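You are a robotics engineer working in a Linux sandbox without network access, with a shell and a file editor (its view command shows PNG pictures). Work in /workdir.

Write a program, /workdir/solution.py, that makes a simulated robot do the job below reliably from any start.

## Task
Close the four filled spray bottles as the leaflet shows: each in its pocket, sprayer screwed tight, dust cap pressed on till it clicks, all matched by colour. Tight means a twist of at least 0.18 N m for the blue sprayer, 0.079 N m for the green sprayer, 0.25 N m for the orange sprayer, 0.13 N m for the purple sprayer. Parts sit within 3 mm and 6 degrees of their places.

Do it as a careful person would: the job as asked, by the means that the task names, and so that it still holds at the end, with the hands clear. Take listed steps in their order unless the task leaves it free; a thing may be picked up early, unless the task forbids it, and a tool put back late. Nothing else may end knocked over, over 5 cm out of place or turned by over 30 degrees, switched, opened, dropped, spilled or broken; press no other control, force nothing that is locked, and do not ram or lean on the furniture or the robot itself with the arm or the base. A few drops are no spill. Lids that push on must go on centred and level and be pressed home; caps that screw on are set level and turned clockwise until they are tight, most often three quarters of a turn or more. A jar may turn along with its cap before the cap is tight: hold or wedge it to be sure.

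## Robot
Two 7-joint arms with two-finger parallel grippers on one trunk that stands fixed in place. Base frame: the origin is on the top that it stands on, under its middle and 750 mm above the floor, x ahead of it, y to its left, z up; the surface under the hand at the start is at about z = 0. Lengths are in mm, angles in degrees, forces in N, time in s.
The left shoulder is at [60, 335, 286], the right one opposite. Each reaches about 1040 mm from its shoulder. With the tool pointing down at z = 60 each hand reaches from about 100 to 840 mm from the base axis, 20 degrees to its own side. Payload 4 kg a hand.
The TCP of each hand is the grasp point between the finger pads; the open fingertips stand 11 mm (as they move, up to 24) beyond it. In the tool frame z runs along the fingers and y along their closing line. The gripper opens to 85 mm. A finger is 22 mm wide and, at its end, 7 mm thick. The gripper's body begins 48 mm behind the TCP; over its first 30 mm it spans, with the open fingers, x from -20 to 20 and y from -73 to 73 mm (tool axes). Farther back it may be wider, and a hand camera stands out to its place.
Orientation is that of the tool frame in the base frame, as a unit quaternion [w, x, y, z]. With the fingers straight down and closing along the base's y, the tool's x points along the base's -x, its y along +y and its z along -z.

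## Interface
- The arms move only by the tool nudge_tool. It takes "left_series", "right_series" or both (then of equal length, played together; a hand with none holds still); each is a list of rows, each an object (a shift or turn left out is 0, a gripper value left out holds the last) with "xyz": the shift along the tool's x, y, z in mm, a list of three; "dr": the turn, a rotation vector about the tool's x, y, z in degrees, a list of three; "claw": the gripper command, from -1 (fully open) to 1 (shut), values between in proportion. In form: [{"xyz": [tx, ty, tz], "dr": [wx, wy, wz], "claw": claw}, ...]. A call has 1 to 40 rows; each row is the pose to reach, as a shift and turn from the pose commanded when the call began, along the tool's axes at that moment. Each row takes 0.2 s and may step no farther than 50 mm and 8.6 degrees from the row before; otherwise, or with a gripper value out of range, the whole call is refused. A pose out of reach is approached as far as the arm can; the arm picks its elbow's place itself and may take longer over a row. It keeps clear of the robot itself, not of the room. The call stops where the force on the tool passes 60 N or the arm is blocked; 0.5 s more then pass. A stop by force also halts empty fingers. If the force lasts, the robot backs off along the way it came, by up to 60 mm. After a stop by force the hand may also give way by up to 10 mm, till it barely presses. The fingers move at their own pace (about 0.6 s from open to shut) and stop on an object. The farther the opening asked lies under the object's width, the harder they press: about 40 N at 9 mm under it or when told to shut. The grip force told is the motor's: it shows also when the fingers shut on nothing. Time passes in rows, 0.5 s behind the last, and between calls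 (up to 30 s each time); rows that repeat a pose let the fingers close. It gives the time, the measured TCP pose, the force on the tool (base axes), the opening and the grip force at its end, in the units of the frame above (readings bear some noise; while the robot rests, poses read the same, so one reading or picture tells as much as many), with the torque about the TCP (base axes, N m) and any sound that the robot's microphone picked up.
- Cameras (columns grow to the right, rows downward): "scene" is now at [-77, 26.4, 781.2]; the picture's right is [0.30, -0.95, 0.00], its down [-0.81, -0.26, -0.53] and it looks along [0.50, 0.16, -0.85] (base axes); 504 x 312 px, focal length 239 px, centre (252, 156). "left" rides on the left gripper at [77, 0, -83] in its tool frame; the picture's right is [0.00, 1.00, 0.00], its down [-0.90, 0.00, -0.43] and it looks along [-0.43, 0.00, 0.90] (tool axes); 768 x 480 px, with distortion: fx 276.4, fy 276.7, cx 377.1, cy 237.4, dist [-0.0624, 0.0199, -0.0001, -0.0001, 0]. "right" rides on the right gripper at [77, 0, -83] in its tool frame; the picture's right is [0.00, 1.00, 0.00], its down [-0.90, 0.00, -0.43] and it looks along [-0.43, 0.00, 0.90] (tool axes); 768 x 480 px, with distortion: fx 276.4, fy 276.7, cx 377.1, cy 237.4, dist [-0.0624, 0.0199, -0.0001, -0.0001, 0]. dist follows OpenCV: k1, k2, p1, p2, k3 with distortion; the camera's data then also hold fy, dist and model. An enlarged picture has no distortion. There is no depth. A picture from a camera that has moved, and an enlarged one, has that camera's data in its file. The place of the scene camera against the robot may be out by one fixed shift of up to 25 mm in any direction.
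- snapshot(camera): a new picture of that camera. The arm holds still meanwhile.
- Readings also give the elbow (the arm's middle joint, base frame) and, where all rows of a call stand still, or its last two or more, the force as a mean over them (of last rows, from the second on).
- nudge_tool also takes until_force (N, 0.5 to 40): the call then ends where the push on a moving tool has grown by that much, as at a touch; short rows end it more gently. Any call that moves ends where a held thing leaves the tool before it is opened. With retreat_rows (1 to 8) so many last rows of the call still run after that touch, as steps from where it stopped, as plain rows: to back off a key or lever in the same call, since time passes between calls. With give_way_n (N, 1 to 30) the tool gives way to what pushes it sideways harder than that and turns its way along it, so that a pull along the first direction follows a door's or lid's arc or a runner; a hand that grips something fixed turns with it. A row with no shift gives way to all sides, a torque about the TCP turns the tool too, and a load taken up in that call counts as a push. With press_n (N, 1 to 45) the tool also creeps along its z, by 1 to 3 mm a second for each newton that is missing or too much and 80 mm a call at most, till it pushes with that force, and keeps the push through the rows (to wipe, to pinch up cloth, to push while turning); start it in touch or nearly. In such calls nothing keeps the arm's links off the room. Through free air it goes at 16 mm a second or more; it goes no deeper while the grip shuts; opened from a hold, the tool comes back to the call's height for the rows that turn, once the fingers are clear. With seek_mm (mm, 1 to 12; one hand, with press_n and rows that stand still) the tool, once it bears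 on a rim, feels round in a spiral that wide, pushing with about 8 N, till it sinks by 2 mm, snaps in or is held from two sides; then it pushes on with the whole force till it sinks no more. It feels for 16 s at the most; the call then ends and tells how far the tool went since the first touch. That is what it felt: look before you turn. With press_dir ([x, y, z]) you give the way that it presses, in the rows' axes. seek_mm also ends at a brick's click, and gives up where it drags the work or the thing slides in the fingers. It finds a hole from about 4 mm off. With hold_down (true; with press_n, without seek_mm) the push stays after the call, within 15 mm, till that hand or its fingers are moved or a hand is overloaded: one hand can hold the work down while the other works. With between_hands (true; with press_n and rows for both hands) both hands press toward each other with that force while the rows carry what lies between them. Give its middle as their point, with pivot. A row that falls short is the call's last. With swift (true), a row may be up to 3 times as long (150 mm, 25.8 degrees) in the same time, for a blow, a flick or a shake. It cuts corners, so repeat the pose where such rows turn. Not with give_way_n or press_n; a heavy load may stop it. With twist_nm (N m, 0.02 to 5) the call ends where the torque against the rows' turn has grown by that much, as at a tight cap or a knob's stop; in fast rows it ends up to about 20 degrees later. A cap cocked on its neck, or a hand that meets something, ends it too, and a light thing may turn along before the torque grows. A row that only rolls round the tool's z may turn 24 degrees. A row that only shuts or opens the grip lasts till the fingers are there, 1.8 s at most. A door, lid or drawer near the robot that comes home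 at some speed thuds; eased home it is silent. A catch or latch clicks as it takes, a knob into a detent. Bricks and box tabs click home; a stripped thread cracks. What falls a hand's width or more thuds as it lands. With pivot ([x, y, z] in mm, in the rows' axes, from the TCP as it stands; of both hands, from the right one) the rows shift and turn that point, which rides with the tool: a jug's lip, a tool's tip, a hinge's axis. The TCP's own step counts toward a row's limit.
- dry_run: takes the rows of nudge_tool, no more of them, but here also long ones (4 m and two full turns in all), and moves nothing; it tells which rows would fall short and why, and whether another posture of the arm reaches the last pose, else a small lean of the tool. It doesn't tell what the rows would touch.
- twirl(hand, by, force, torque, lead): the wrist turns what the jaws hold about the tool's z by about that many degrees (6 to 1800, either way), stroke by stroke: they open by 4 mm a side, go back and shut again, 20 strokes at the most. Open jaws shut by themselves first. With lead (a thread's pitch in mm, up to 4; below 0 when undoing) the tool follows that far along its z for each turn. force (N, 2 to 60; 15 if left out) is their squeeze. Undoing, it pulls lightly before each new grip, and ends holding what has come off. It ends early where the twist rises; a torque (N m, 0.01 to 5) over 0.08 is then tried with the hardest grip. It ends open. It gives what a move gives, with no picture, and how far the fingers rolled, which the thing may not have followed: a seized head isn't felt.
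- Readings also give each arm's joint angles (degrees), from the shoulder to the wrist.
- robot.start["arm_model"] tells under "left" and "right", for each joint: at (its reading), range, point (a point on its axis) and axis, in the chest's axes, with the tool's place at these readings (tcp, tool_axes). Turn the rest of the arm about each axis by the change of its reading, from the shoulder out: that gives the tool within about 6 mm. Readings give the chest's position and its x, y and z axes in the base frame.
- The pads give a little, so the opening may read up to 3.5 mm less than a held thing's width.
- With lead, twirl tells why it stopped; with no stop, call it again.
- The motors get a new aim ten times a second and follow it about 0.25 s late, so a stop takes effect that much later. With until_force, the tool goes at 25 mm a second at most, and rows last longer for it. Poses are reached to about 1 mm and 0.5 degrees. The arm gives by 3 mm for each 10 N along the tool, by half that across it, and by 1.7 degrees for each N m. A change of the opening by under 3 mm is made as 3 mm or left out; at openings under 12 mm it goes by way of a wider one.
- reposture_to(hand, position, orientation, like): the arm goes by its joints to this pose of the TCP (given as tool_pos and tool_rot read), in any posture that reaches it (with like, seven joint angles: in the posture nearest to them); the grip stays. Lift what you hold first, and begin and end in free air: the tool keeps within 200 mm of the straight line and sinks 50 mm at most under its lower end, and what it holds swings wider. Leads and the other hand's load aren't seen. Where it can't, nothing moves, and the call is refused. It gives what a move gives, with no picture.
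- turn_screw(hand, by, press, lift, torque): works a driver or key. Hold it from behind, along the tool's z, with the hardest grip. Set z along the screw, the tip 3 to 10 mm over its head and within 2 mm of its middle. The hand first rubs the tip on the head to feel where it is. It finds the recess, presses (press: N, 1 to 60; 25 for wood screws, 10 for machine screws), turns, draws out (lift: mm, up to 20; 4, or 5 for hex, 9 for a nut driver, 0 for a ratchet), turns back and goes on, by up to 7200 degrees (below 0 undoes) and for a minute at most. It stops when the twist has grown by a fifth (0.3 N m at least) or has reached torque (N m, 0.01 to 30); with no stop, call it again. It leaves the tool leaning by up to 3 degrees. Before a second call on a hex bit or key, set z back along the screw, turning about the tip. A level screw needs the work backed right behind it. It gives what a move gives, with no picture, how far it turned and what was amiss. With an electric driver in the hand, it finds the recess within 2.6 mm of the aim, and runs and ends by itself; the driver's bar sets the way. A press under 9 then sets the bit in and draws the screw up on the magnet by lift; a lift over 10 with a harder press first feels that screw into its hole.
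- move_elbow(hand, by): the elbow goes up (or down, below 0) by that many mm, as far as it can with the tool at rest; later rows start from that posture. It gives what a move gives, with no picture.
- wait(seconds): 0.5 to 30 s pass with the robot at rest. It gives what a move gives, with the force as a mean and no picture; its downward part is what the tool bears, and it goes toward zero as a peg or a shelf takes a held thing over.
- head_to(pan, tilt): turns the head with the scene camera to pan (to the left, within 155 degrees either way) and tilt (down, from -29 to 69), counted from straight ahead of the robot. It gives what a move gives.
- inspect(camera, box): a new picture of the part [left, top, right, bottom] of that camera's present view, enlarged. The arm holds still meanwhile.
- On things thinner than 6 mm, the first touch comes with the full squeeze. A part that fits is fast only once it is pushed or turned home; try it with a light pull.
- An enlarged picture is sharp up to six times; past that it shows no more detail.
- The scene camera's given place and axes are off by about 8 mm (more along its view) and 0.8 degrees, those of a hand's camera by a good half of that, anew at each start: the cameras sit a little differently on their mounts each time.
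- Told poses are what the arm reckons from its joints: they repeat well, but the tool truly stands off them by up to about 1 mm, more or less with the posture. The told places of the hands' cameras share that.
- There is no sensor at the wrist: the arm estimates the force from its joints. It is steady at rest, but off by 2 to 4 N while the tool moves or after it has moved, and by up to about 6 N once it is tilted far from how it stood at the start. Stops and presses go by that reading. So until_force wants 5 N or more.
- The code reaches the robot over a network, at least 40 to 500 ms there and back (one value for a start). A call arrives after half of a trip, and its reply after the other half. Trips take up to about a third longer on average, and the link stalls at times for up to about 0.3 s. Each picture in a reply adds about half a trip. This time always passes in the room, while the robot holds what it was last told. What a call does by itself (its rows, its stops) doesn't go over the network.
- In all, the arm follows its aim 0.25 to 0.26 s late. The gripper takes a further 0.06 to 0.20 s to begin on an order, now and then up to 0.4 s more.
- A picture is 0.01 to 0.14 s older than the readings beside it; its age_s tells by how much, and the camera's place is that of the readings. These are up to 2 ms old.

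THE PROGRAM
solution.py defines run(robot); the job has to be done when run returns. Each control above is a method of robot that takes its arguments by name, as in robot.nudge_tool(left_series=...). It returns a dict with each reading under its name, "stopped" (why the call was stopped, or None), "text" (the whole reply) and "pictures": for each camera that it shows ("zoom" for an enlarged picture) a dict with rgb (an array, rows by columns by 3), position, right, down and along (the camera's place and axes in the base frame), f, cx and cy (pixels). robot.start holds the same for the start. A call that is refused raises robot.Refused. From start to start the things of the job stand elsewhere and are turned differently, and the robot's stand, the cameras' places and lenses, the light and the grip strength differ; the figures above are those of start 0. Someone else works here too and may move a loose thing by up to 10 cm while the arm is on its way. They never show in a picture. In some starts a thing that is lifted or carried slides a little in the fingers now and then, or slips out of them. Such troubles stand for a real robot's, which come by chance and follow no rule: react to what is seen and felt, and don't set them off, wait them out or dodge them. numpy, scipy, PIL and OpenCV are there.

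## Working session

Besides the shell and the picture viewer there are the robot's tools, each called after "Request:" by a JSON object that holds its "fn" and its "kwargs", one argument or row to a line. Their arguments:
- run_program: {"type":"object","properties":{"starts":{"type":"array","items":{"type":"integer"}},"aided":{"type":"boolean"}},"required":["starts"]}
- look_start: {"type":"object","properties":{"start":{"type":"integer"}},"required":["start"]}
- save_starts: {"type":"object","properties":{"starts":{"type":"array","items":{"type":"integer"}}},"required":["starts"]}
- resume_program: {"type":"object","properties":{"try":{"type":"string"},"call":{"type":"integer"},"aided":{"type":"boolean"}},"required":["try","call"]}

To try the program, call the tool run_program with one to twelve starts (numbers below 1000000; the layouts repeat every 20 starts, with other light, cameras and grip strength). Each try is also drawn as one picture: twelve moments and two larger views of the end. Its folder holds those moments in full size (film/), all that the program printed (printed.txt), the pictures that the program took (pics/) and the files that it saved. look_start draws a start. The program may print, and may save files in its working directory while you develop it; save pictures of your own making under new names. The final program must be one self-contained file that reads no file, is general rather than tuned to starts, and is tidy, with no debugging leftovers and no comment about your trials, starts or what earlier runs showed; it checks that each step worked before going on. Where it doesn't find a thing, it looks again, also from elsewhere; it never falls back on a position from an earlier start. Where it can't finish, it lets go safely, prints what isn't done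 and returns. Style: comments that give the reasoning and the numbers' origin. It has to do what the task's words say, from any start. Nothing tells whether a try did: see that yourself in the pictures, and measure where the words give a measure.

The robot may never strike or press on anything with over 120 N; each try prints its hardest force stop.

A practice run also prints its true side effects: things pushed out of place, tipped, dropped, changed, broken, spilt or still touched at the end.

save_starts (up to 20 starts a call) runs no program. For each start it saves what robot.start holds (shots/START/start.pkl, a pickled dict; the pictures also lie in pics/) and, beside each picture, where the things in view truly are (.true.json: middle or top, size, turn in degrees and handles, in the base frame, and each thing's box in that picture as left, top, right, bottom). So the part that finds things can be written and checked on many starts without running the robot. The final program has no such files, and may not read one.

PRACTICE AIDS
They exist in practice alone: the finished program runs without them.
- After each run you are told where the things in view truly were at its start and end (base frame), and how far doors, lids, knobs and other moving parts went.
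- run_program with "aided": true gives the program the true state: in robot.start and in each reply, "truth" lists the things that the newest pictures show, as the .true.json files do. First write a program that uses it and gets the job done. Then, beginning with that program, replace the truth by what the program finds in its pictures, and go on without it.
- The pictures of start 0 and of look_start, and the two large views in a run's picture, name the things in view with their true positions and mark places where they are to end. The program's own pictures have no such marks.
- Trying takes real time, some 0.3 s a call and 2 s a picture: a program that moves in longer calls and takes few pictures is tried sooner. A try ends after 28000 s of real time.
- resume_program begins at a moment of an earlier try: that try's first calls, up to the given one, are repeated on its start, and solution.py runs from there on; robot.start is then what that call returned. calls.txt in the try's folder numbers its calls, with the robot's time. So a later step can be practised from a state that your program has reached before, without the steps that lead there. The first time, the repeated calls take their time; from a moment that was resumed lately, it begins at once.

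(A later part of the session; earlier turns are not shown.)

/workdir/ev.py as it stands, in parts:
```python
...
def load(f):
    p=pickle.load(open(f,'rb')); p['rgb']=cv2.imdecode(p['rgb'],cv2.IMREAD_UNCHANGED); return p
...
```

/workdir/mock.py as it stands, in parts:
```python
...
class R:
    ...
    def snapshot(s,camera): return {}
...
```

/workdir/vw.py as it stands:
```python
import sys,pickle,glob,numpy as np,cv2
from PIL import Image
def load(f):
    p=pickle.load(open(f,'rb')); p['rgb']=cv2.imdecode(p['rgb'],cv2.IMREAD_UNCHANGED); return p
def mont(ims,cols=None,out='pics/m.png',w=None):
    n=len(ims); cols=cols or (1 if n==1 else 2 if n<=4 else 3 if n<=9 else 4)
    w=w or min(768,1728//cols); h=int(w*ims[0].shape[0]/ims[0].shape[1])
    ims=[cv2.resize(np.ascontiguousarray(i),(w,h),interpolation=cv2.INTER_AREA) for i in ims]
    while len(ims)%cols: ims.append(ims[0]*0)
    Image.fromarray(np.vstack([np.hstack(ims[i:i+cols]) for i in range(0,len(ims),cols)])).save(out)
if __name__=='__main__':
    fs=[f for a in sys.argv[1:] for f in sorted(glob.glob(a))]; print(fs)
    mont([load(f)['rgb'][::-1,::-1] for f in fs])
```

View /workdir/runs/035_start218/film.png

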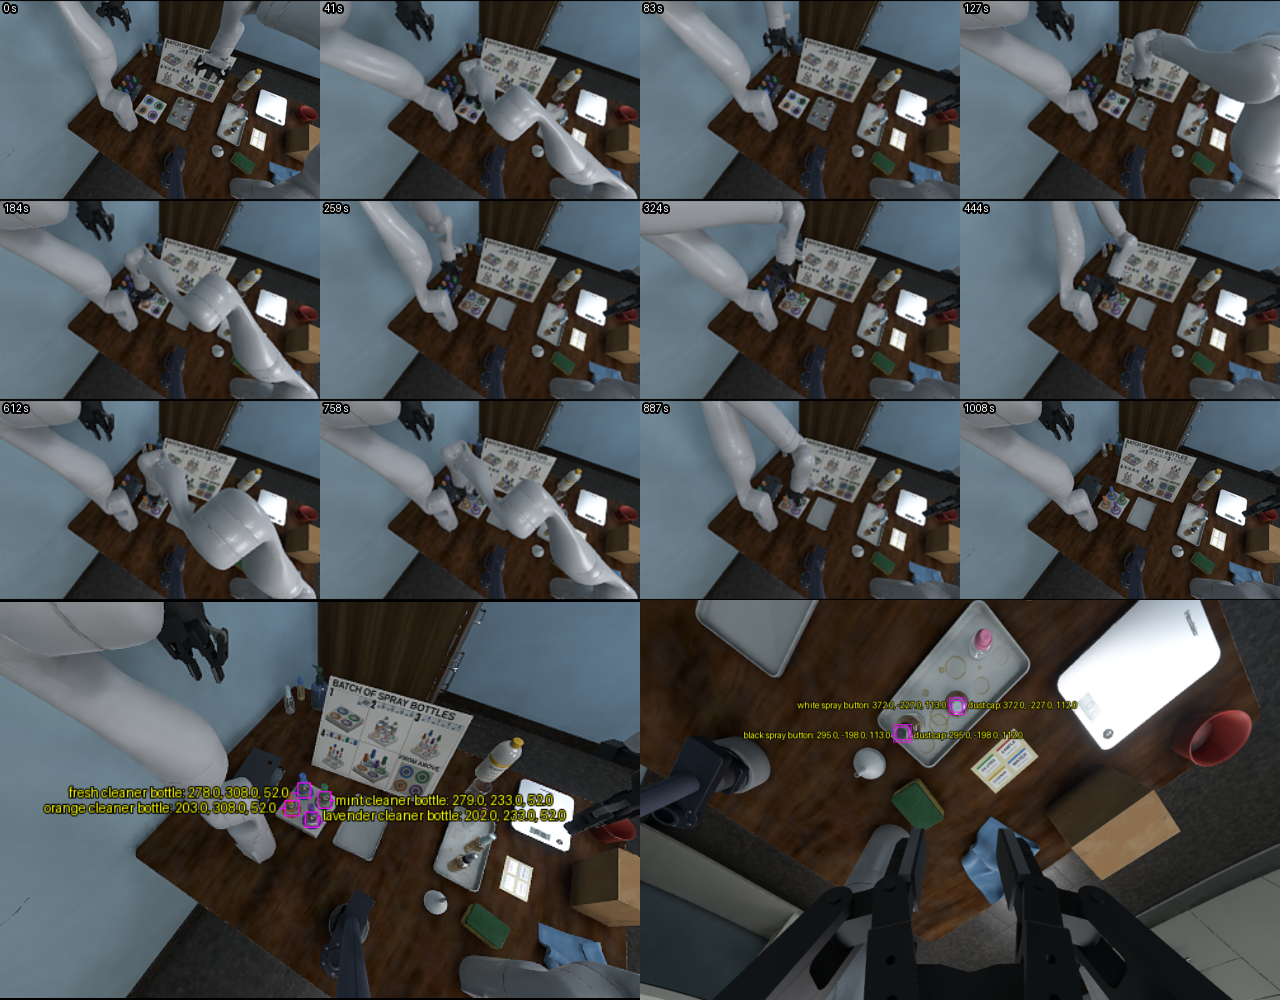

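```bash
cd /workdir/runs; python3 - <<'E'
import json,glob,numpy as np,re
for s in (204,214,207):
    d=f'035_start{s}'
    calls=[l.split() for l in open(d+'/calls.txt')]
    snaps=[(c[0],c[1]) for c in calls if c[3]=='snapshot']
    fs=[f for f in sorted(glob.glob(d+'/pics/*.json')) if not f.split('/')[-1].startswith('000') and 'true' not in f]
    print(s,len(fs),len(snaps))
    row=[]
    for f,(n,t) in zip(fs,snaps):
        j=json.load(open(f)); p=j['position']
        row.append(f"{f.split('/')[-1][:5]} c{n} {float(t):.0f}s {p[0]:.0f},{p[1]:.0f},{p[2]:.0f}")
    for i in range(9,len(row),4): print('   ',' | '.join(row[i:i+4]))
E
```

```text
204 81 81
    045_r c35 71s 302,286,282 | 049_r c38 76s 288,237,223 | 054_r c42 82s 287,192,148 | 056_r c44 84s 288,192,187
    059_r c46 88s 344,362,186 | 067_r c53 99s 369,388,232 | 071_r c56 103s 292,176,224 | 076_r c60 110s 291,131,149
    083_r c66 118s 303,286,283 | 087_r c69 125s 193,257,281 | 091_r c72 133s 338,168,223 | 096_r c76 140s 321,126,148
    098_r c78 142s 322,127,186 | 100_r c80 146s 267,361,187 | 109_r c87 157s 293,387,233 | 112_r c90 161s 385,244,223
    117_r c94 168s 385,198,149 | 119_r c96 170s 386,199,187 | 121_r c98 173s 344,288,187 | 136_r c111 192s 369,312,233
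    140_r c114 196s 389,183,222 | 144_r c118 203s 389,138,148 | 146_r c120 205s 388,138,187 | 153_r c126 213s 301,287,282
    156_r c129 217s 195,257,282 | 160_r c132 221s 345,217,224 | 164_r c136 228s 346,171,149 | 166_r c138 230s 346,172,187
    170_r c141 234s 268,288,186 | 178_r c148 246s 295,313,232 | 185_l c155 256s 397,445,330 | 189_l c158 262s 433,476,240
    193_l c162 268s 434,476,190 | 199_l c167 276s 364,209,326 | 204_l c172 284s 360,202,209 | 217_l c184 300s 360,202,251
    220_l c187 304s 395,472,229 | 225_l c191 309s 396,472,178 | 230_l c196 317s 291,190,314 | 236_l c201 325s 288,184,198
    249_l c214 341s 288,184,239 | 253_l c217 345s 333,466,239 | 257_l c221 350s 334,465,190 | 263_l c227 358s 367,306,326
    269_l c232 367s 365,300,209 | 282_l c244 383s 364,299,251 | 285_l c247 386s 302,463,223 | 289_l c251 391s 302,463,174
    295_l c257 400s 308,299,309 | 301_l c262 408s 306,292,193 | 313_l c274 423s 306,292,234 | 320_r c280 434s 283,309,263
    362_r c319 514s 208,309,262 | 403_r c357 592s 283,384,263 | 448_r c400 678s 208,385,262 | 501_l c450 773s 398,444,330
    504_l c453 778s 437,526,238 | 508_l c457 783s 438,526,187 | 512_l c461 790s 284,186,277 | 525_l c473 808s 285,185,255
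    528_l c476 813s 394,521,233 | 532_l c480 818s 394,521,182 | 536_l c484 824s 303,292,271 | 544_l c492 837s 304,292,250
    548_l c495 841s 330,515,246 | 552_l c499 846s 330,515,195 | 556_l c503 853s 359,202,282 | 570_l c517 875s 358,203,263
    573_l c520 879s 280,511,246 | 577_l c524 884s 280,511,195 | 582_l c528 890s 364,298,284 | 589_l c535 902s 366,299,262
214 77 77
    050_l c39 70s 231,142,277 | 057_r c44 82s 267,234,283 | 060_r c47 86s 228,176,223 | 065_r c51 93s 228,131,148
    073_r c57 100s 268,234,282 | 077_r c60 104s 159,204,283 | 080_r c63 110s 274,165,224 | 085_r c67 116s 258,123,148
    088_r c69 118s 258,124,187 | 090_r c71 122s 309,310,186 | 099_r c78 132s 333,333,232 | 102_r c81 136s 326,175,223
    107_r c85 142s 326,130,148 | 109_r c87 144s 327,129,187 | 111_r c89 148s 308,235,185 | 120_r c96 158s 334,259,231
    123_r c99 161s 227,114,223 | 128_r c103 168s 228,70,148 | 130_r c105 169s 228,69,187 | 132_r c107 174s 233,309,185
    140_r c114 184s 258,334,233 | 144_r c117 188s 325,114,223 | 148_r c121 195s 324,69,148 | 150_r c123 196s 325,70,186
    153_r c125 201s 235,233,187 | 161_r c132 211s 258,258,232 | 169_l c139 221s 365,394,332 | 172_l c142 228s 372,399,241
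    177_l c146 232s 373,399,192 | 182_l c151 240s 322,139,327 | 188_l c156 248s 318,132,211 | 202_l c169 263s 318,134,253
    205_l c172 267s 331,400,234 | 209_l c176 272s 332,402,183 | 215_l c181 279s 241,117,320 | 220_l c186 287s 235,112,202
    227_l c192 294s 234,113,245 | 230_l c195 298s 294,403,222 | 234_l c199 303s 294,404,172 | 241_l c205 311s 351,226,307
    246_l c210 319s 348,218,191 | 252_l c215 325s 349,219,234 | 255_l c218 328s 258,406,202 | 259_l c222 333s 258,406,152
    266_l c228 341s 278,199,288 | 271_l c233 349s 275,193,171 | 276_l c238 355s 275,194,213 | 285_r c246 367s 248,257,263
    327_r c285 444s 174,257,262 | 368_r c323 518s 248,332,262 | 417_r c369 605s 174,331,262 | 472_l c421 699s 365,393,332
    476_l c425 704s 382,448,242 | 480_l c429 709s 382,450,193 | 484_l c433 716s 233,114,281 | 493_l c441 728s 232,114,262
    496_l c444 732s 344,450,231 | 500_l c448 737s 344,452,182 | 504_l c452 742s 259,203,270 | 513_l c461 756s 257,206,246
    516_l c464 760s 289,453,237 | 521_l c468 764s 288,456,188 | 525_l c472 771s 326,126,275 | 533_l c480 784s 324,126,252
    536_l c483 787s 252,456,223 | 540_l c487 792s 252,457,172 | 544_l c491 798s 350,217,260 | 552_l c498 809s 352,217,242
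207 72 72
    050_r c38 83s 352,286,284 | 062_l c47 101s 328,221,224 | 067_l c51 108s 327,176,149 | 069_l c53 111s 327,176,186
    072_l c55 116s 394,362,186 | 079_l c61 126s 419,386,231 | 091_r c71 143s 423,215,224 | 096_r c75 151s 425,171,148
    098_r c77 154s 426,170,186 | 101_r c79 159s 394,287,188 | 109_r c86 172s 419,309,232 | 113_r c89 177s 324,160,223
    117_r c93 185s 324,115,148 | 120_r c95 188s 324,114,186 | 122_r c97 193s 320,360,188 | 130_r c104 206s 343,385,233
    133_r c107 211s 422,156,223 | 138_r c111 218s 421,110,149 | 140_r c113 221s 422,110,186 | 143_r c115 226s 318,287,186
    149_r c121 237s 342,311,231 | 158_l c129 251s 449,445,333 | 162_l c132 258s 479,494,242 | 166_l c136 265s 480,495,191
    175_l c144 278s 415,212,327 | 181_l c149 287s 414,206,211 | 194_l c161 306s 414,206,253 | 197_l c164 311s 432,479,242
    201_l c168 317s 432,479,192 | 210_l c176 330s 338,205,327 | 216_l c181 340s 335,198,212 | 230_l c194 360s 334,199,254
    233_l c197 364s 384,462,242 | 237_l c201 371s 384,464,191 | 244_l c207 380s 418,308,326 | 249_l c212 390s 417,301,211
    262_l c224 409s 417,300,253 | 266_l c228 414s 343,450,237 | 271_l c232 420s 344,449,187 | 277_l c238 430s 350,304,322
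    283_l c243 440s 349,296,206 | 289_l c249 449s 349,297,249 | 292_l c252 455s 334,384,263 | 348_r c304 568s 332,308,263
    393_r c346 662s 256,309,262 | 442_r c392 765s 257,384,262 | 491_l c439 869s 449,446,332 | 494_l c442 874s 463,541,248
    498_l c446 881s 463,543,198 | 502_l c449 888s 334,198,286 | 509_l c456 901s 336,196,267 | 512_l c459 906s 418,528,246
    516_l c463 912s 418,528,196 | 519_l c466 918s 345,298,284 | 529_l c475 935s 345,297,259 | 532_l c478 939s 369,510,248
    536_l c482 946s 368,511,198 | 539_l c485 953s 411,207,287 | 546_l c492 966s 414,206,267 | 549_l c495 971s 322,495,248
    553_l c499 977s 321,496,197 | 556_l c502 983s 416,300,284 | 570_l c515 1006s 417,300,266
```

```bash
cd /workdir; python3 - <<'E'
from vw import mont
import numpy as np
from PIL import Image
fs=['204/pics/076','204/pics/083','204/pics/146','204/pics/153','214/pics/065','214/pics/073']
mont([np.array(Image.open(f'runs/035_start{f}_right.png').convert('RGB'))[::-1,::-1] for f in fs],cols=2,w=700)
E
sed -n '60,66p;120,126p' runs/035_start204/calls.txt; echo; sed -n '51,57p' runs/035_start214/calls.txt
cat > solution.py <<'E'
def run(robot):
    for camera in ("left", "right", "scene"):
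        for t in robot.snapshot(camera=camera)["truth"]:
            if t["name"].endswith(("cleaner bottle", " sprayer")):
                print(camera, t["name"], t["centre"], t["yaw"])
E
```

```text
60 110.0 s snapshot
61 111.6 s nudge_tool
62 112.5 s nudge_tool
63 114.4 s nudge_tool
64 115.5 s nudge_tool
65 117.4 s nudge_tool
66 117.6 s snapshot
120 204.7 s snapshot
121 206.7 s nudge_tool
122 207.7 s nudge_tool
123 209.6 s nudge_tool
124 210.7 s nudge_tool
125 212.4 s nudge_tool
126 212.7 s snapshot

51 92.7 s snapshot
52 94.3 s nudge_tool
53 95.3 s nudge_tool
54 97.2 s nudge_tool
55 98.3 s nudge_tool
56 99.9 s nudge_tool
57 100.0 s snapshot
```

View /workdir/pics/m.png

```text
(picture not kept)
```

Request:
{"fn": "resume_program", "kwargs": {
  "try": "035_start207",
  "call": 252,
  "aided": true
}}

```text
start 207: the program ran to its end; ended at 457 s after 3 calls; force stops 0; side effects: none; picture: runs/036_start207/film.png
truly, at the start (base frame, mm): fresh cleaner bottle middle [327.0, 100.0, 48.0], turned -3.0 degrees; mint cleaner bottle middle [425.0, 95.0, 48.0], turned 37.0 degrees; orange cleaner bottle middle [325.0, 40.0, 48.0], turned 77.0 degrees; lavender cleaner bottle middle [422.0, 35.0, 48.0], turned 117.0 degrees; blue sprayer middle [310.0, 439.0, 57.0], turned -72.0 degrees; blue dust cap middle [247.0, 471.0, 96.0], turned 18.0 degrees; green sprayer middle [405.0, 471.0, 57.0], turned -72.0 degrees; green dust cap middle [295.0, 486.0, 96.0], turned 18.0 degrees; orange sprayer middle [263.0, 423.0, 57.0], turned -72.0 degrees; orange dust cap middle [342.0, 502.0, 96.0], turned 18.0 degrees; purple sprayer middle [358.0, 455.0, 57.0], turned -72.0 degrees; purple dust cap middle [390.0, 518.0, 96.0], turned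 18.0 degrees; green sprayer button middle [405.0, 471.0, 114.0], slid to -0.0 (shut 0.0, open 6.0); purple sprayer button middle [358.0, 455.0, 114.0], slid to -0.0 (shut 0.0, open 6.0); blue sprayer button middle [310.0, 439.0, 114.0], slid to -0.0 (shut 0.0, open 6.0); orange sprayer button middle [263.0, 423.0, 114.0], slid to -0.0 (shut 0.0, open 6.0)
truly, at the end (base frame, mm): fresh cleaner bottle middle [340.0, 308.0, 52.0], turned -48.0 degrees; mint cleaner bottle middle [340.0, 232.0, 52.0], turned -8.0 degrees; orange cleaner bottle middle [264.0, 308.0, 52.0], turned 31.0 degrees; lavender cleaner bottle middle [265.0, 233.0, 52.0], turned 71.0 degrees; blue sprayer middle [340.0, 308.0, 64.0], turned -95.0 degrees; green sprayer middle [340.0, 232.0, 64.0], turned -94.0 degrees; orange sprayer middle [264.0, 308.0, 64.0], turned -97.0 degrees; purple sprayer middle [265.0, 233.0, 64.0], turned -116.0 degrees; blue sprayer button middle [340.0, 308.0, 121.0], slid to -0.0 (shut 0.0, open 6.0); orange sprayer button middle [264.0, 308.0, 121.0], slid to -0.0 (shut 0.0, open 6.0); green sprayer button middle [340.0, 232.0, 121.0], slid to -0.0 (shut 0.0, open 6.0); purple sprayer button middle [265.0, 233.0, 121.0], slid to -0.0 (shut 0.0, open 6.0); capping block middle [302.0, 270.0, 15.0], turned -90.0 degrees; sprayer rack middle [326.0, 471.0, 43.0], turned -72.0 degrees; dust cap middle [395.0, -198.0, 112.0], turned 40.0 degrees; black spray button middle [395.0, -198.0, 113.0], slid to -0.0 (shut 0.0, open 6.0)
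truly, parts that move: green sprayer button slides from 0 (shut) to 6 (open) mm: -0 at the start, -0 to -0 on the way, -0 at the end; purple sprayer button slides from 0 (shut) to 6 (open) mm: -0 at the start, -0 to -0 on the way, -0 at the end; blue sprayer button slides from 0 (shut) to 6 (open) mm: -0 at the start, -0 to -0 on the way, -0 at the end; orange sprayer button slides from 0 (shut) to 6 (open) mm: -0 at the start, -0 to -0 on the way, -0 at the end; black spray button slides from 0 (shut) to 6 (open) mm: -0 at the start, -0 to -0 on the way, -0 at the end
left fresh cleaner bottle [340.0, 308.0, 52.0] -48.0
left mint cleaner bottle [340.0, 232.0, 52.0] -8.0
left orange cleaner bottle [264.0, 308.0, 52.0] 31.0
left lavender cleaner bottle [265.0, 233.0, 52.0] 71.0
left blue sprayer [340.0, 308.0, 64.0] -95.0
left green sprayer [340.0, 232.0, 64.0] -94.0
left orange sprayer [264.0, 308.0, 64.0] -97.0
left purple sprayer [265.0, 233.0, 64.0] -116.0
right fresh cleaner bottle [340.0, 308.0, 52.0] -48.0
right mint cleaner bottle [340.0, 232.0, 52.0] -8.0
right orange cleaner bottle [264.0, 308.0, 52.0] 31.0
right lavender cleaner bottle [265.0, 233.0, 52.0] 71.0
right blue sprayer [340.0, 308.0, 64.0] -95.0
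right green sprayer [340.0, 232.0, 64.0] -94.0
right orange sprayer [264.0, 308.0, 64.0] -97.0
right purple sprayer [265.0, 233.0, 64.0] -116.0
scene fresh cleaner bottle [340.0, 308.0, 52.0] -48.0
scene mint cleaner bottle [340.0, 232.0, 52.0] -8.0
scene orange cleaner bottle [264.0, 308.0, 52.0] 31.0
scene lavender cleaner bottle [265.0, 233.0, 52.0] 71.0
scene blue sprayer [340.0, 308.0, 64.0] -95.0
scene green sprayer [340.0, 232.0, 64.0] -94.0
scene orange sprayer [264.0, 308.0, 64.0] -97.0
scene purple sprayer [265.0, 233.0, 64.0] -116.0
```

Request:
{"fn": "resume_program", "kwargs": {
  "try": "035_start204",
  "call": 280,
  "aided": true
}}

```text
start 204: the program ran to its end; ended at 435 s after 3 calls; force stops 0; side effects: none; picture: runs/037_start204/film.png
truly, at the start (base frame, mm): fresh cleaner bottle middle [286.0, 115.0, 48.0], turned 3.0 degrees; mint cleaner bottle middle [384.0, 121.0, 48.0], turned 43.0 degrees; orange cleaner bottle middle [290.0, 55.0, 48.0], turned 83.0 degrees; lavender cleaner bottle middle [387.0, 61.0, 48.0], turned 123.0 degrees; blue sprayer middle [259.0, 459.0, 57.0], turned -84.0 degrees; green sprayer middle [358.0, 469.0, 57.0], turned -84.0 degrees; green dust cap middle [254.0, 509.0, 96.0], turned 6.0 degrees; orange sprayer middle [209.0, 454.0, 57.0], turned -84.0 degrees; orange dust cap middle [304.0, 514.0, 96.0], turned 6.0 degrees; purple sprayer middle [309.0, 464.0, 57.0], turned -84.0 degrees; purple dust cap middle [354.0, 519.0, 96.0], turned 6.0 degrees; green sprayer button middle [358.0, 469.0, 114.0], slid to -0.0 (shut 0.0, open 6.0); purple sprayer button middle [309.0, 464.0, 114.0], slid to -0.0 (shut 0.0, open 6.0); blue sprayer button middle [259.0, 459.0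, 114.0], slid to -0.0 (shut 0.0, open 6.0); sprayer rack middle [281.0, 486.0, 43.0], turned -84.0 degrees; dust cap middle [345.0, -198.0, 112.0], turned 40.0 degrees
truly, at the end (base frame, mm): fresh cleaner bottle middle [289.0, 308.0, 52.0], turned -41.0 degrees; mint cleaner bottle middle [290.0, 233.0, 52.0], turned 0.0 degrees; orange cleaner bottle middle [214.0, 308.0, 52.0], turned 47.0 degrees; lavender cleaner bottle middle [214.0, 233.0, 52.0], turned 78.0 degrees; blue sprayer middle [289.0, 308.0, 64.0], turned -96.0 degrees; blue dust cap middle [204.0, 504.0, 96.0], turned 6.0 degrees; green sprayer middle [290.0, 233.0, 64.0], turned -104.0 degrees; green dust cap middle [254.0, 509.0, 96.0], turned 6.0 degrees; orange sprayer middle [214.0, 308.0, 64.0], turned -100.0 degrees; orange dust cap middle [304.0, 514.0, 96.0], turned 6.0 degrees; purple sprayer middle [214.0, 233.0, 64.0], turned -124.0 degrees; purple dust cap middle [354.0, 519.0, 96.0], turned 6.0 degrees; green sprayer button middle [290.0, 233.0, 121.0], slid to -0.0 (shut 0.0, open 6.0); purple sprayer button middle [214.0, 233.0, 121.0], slid to -0.0 (shut 0.0, open 6.0); blue sprayer button middle [289.0, 308.0, 121.0], slid to -0.0 (shut 0.0, open 6.0); orange sprayer button middle [214.0, 308.0, 121.0], slid to -0.0 (shut 0.0, open 6.0)
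truly, parts that move: green sprayer button slides from 0 (shut) to 6 (open) mm: -0 at the start, -0 to -0 on the way, -0 at the end; purple sprayer button slides from 0 (shut) to 6 (open) mm: -0 at the start, -0 to -0 on the way, -0 at the end; blue sprayer button slides from 0 (shut) to 6 (open) mm: -0 at the start, -0 to -0 on the way, -0 at the end; black spray button slides from 0 (shut) to 6 (open) mm: -0 at the start, -0 to -0 on the way, -0 at the end; white spray button slides from 0 (shut) to 6 (open) mm: -0 at the start, -0 to -0 on the way, -0 at the end; orange sprayer button slides from 0 (shut) to 6 (open) mm: -0 at the start, -0 to -0 on the way, -0 at the end
left fresh cleaner bottle [289.0, 308.0, 52.0] -41.0
left mint cleaner bottle [290.0, 233.0, 52.0] 0.0
left orange cleaner bottle [214.0, 308.0, 52.0] 47.0
left lavender cleaner bottle [214.0, 233.0, 52.0] 78.0
left blue sprayer [289.0, 308.0, 64.0] -96.0
left green sprayer [290.0, 233.0, 64.0] -104.0
left orange sprayer [214.0, 308.0, 64.0] -100.0
left purple sprayer [214.0, 233.0, 64.0] -124.0
right fresh cleaner bottle [289.0, 308.0, 52.0] -41.0
right mint cleaner bottle [290.0, 233.0, 52.0] 0.0
right orange cleaner bottle [214.0, 308.0, 52.0] 47.0
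right lavender cleaner bottle [214.0, 233.0, 52.0] 78.0
right blue sprayer [289.0, 308.0, 64.0] -96.0
right green sprayer [290.0, 233.0, 64.0] -104.0
right orange sprayer [214.0, 308.0, 64.0] -100.0
right purple sprayer [214.0, 233.0, 64.0] -124.0
scene fresh cleaner bottle [289.0, 308.0, 52.0] -41.0
scene mint cleaner bottle [290.0, 233.0, 52.0] 0.0
scene orange cleaner bottle [214.0, 308.0, 52.0] 47.0
scene lavender cleaner bottle [214.0, 233.0, 52.0] 78.0
scene blue sprayer [289.0, 308.0, 64.0] -96.0
scene green sprayer [290.0, 233.0, 64.0] -104.0
scene orange sprayer [214.0, 308.0, 64.0] -100.0
scene purple sprayer [214.0, 233.0, 64.0] -124.0
```

```bash
cd /workdir; cp old/final_035.py solution.py; cmp solution.py runs/035_start216/solution.py && echo restored
```

```text
restored
```

```bash
cd /workdir; for d in runs/035_start*; do cmp -s solution.py $d/solution.py || echo "differs: $d"; done; python3 -c "import solution; print('run' in dir(solution))"; grep -nE "open\(|pickle|truth|# dev|note\(" solution.py; wc -l solution.py
```

```text
True
1216 solution.py
```

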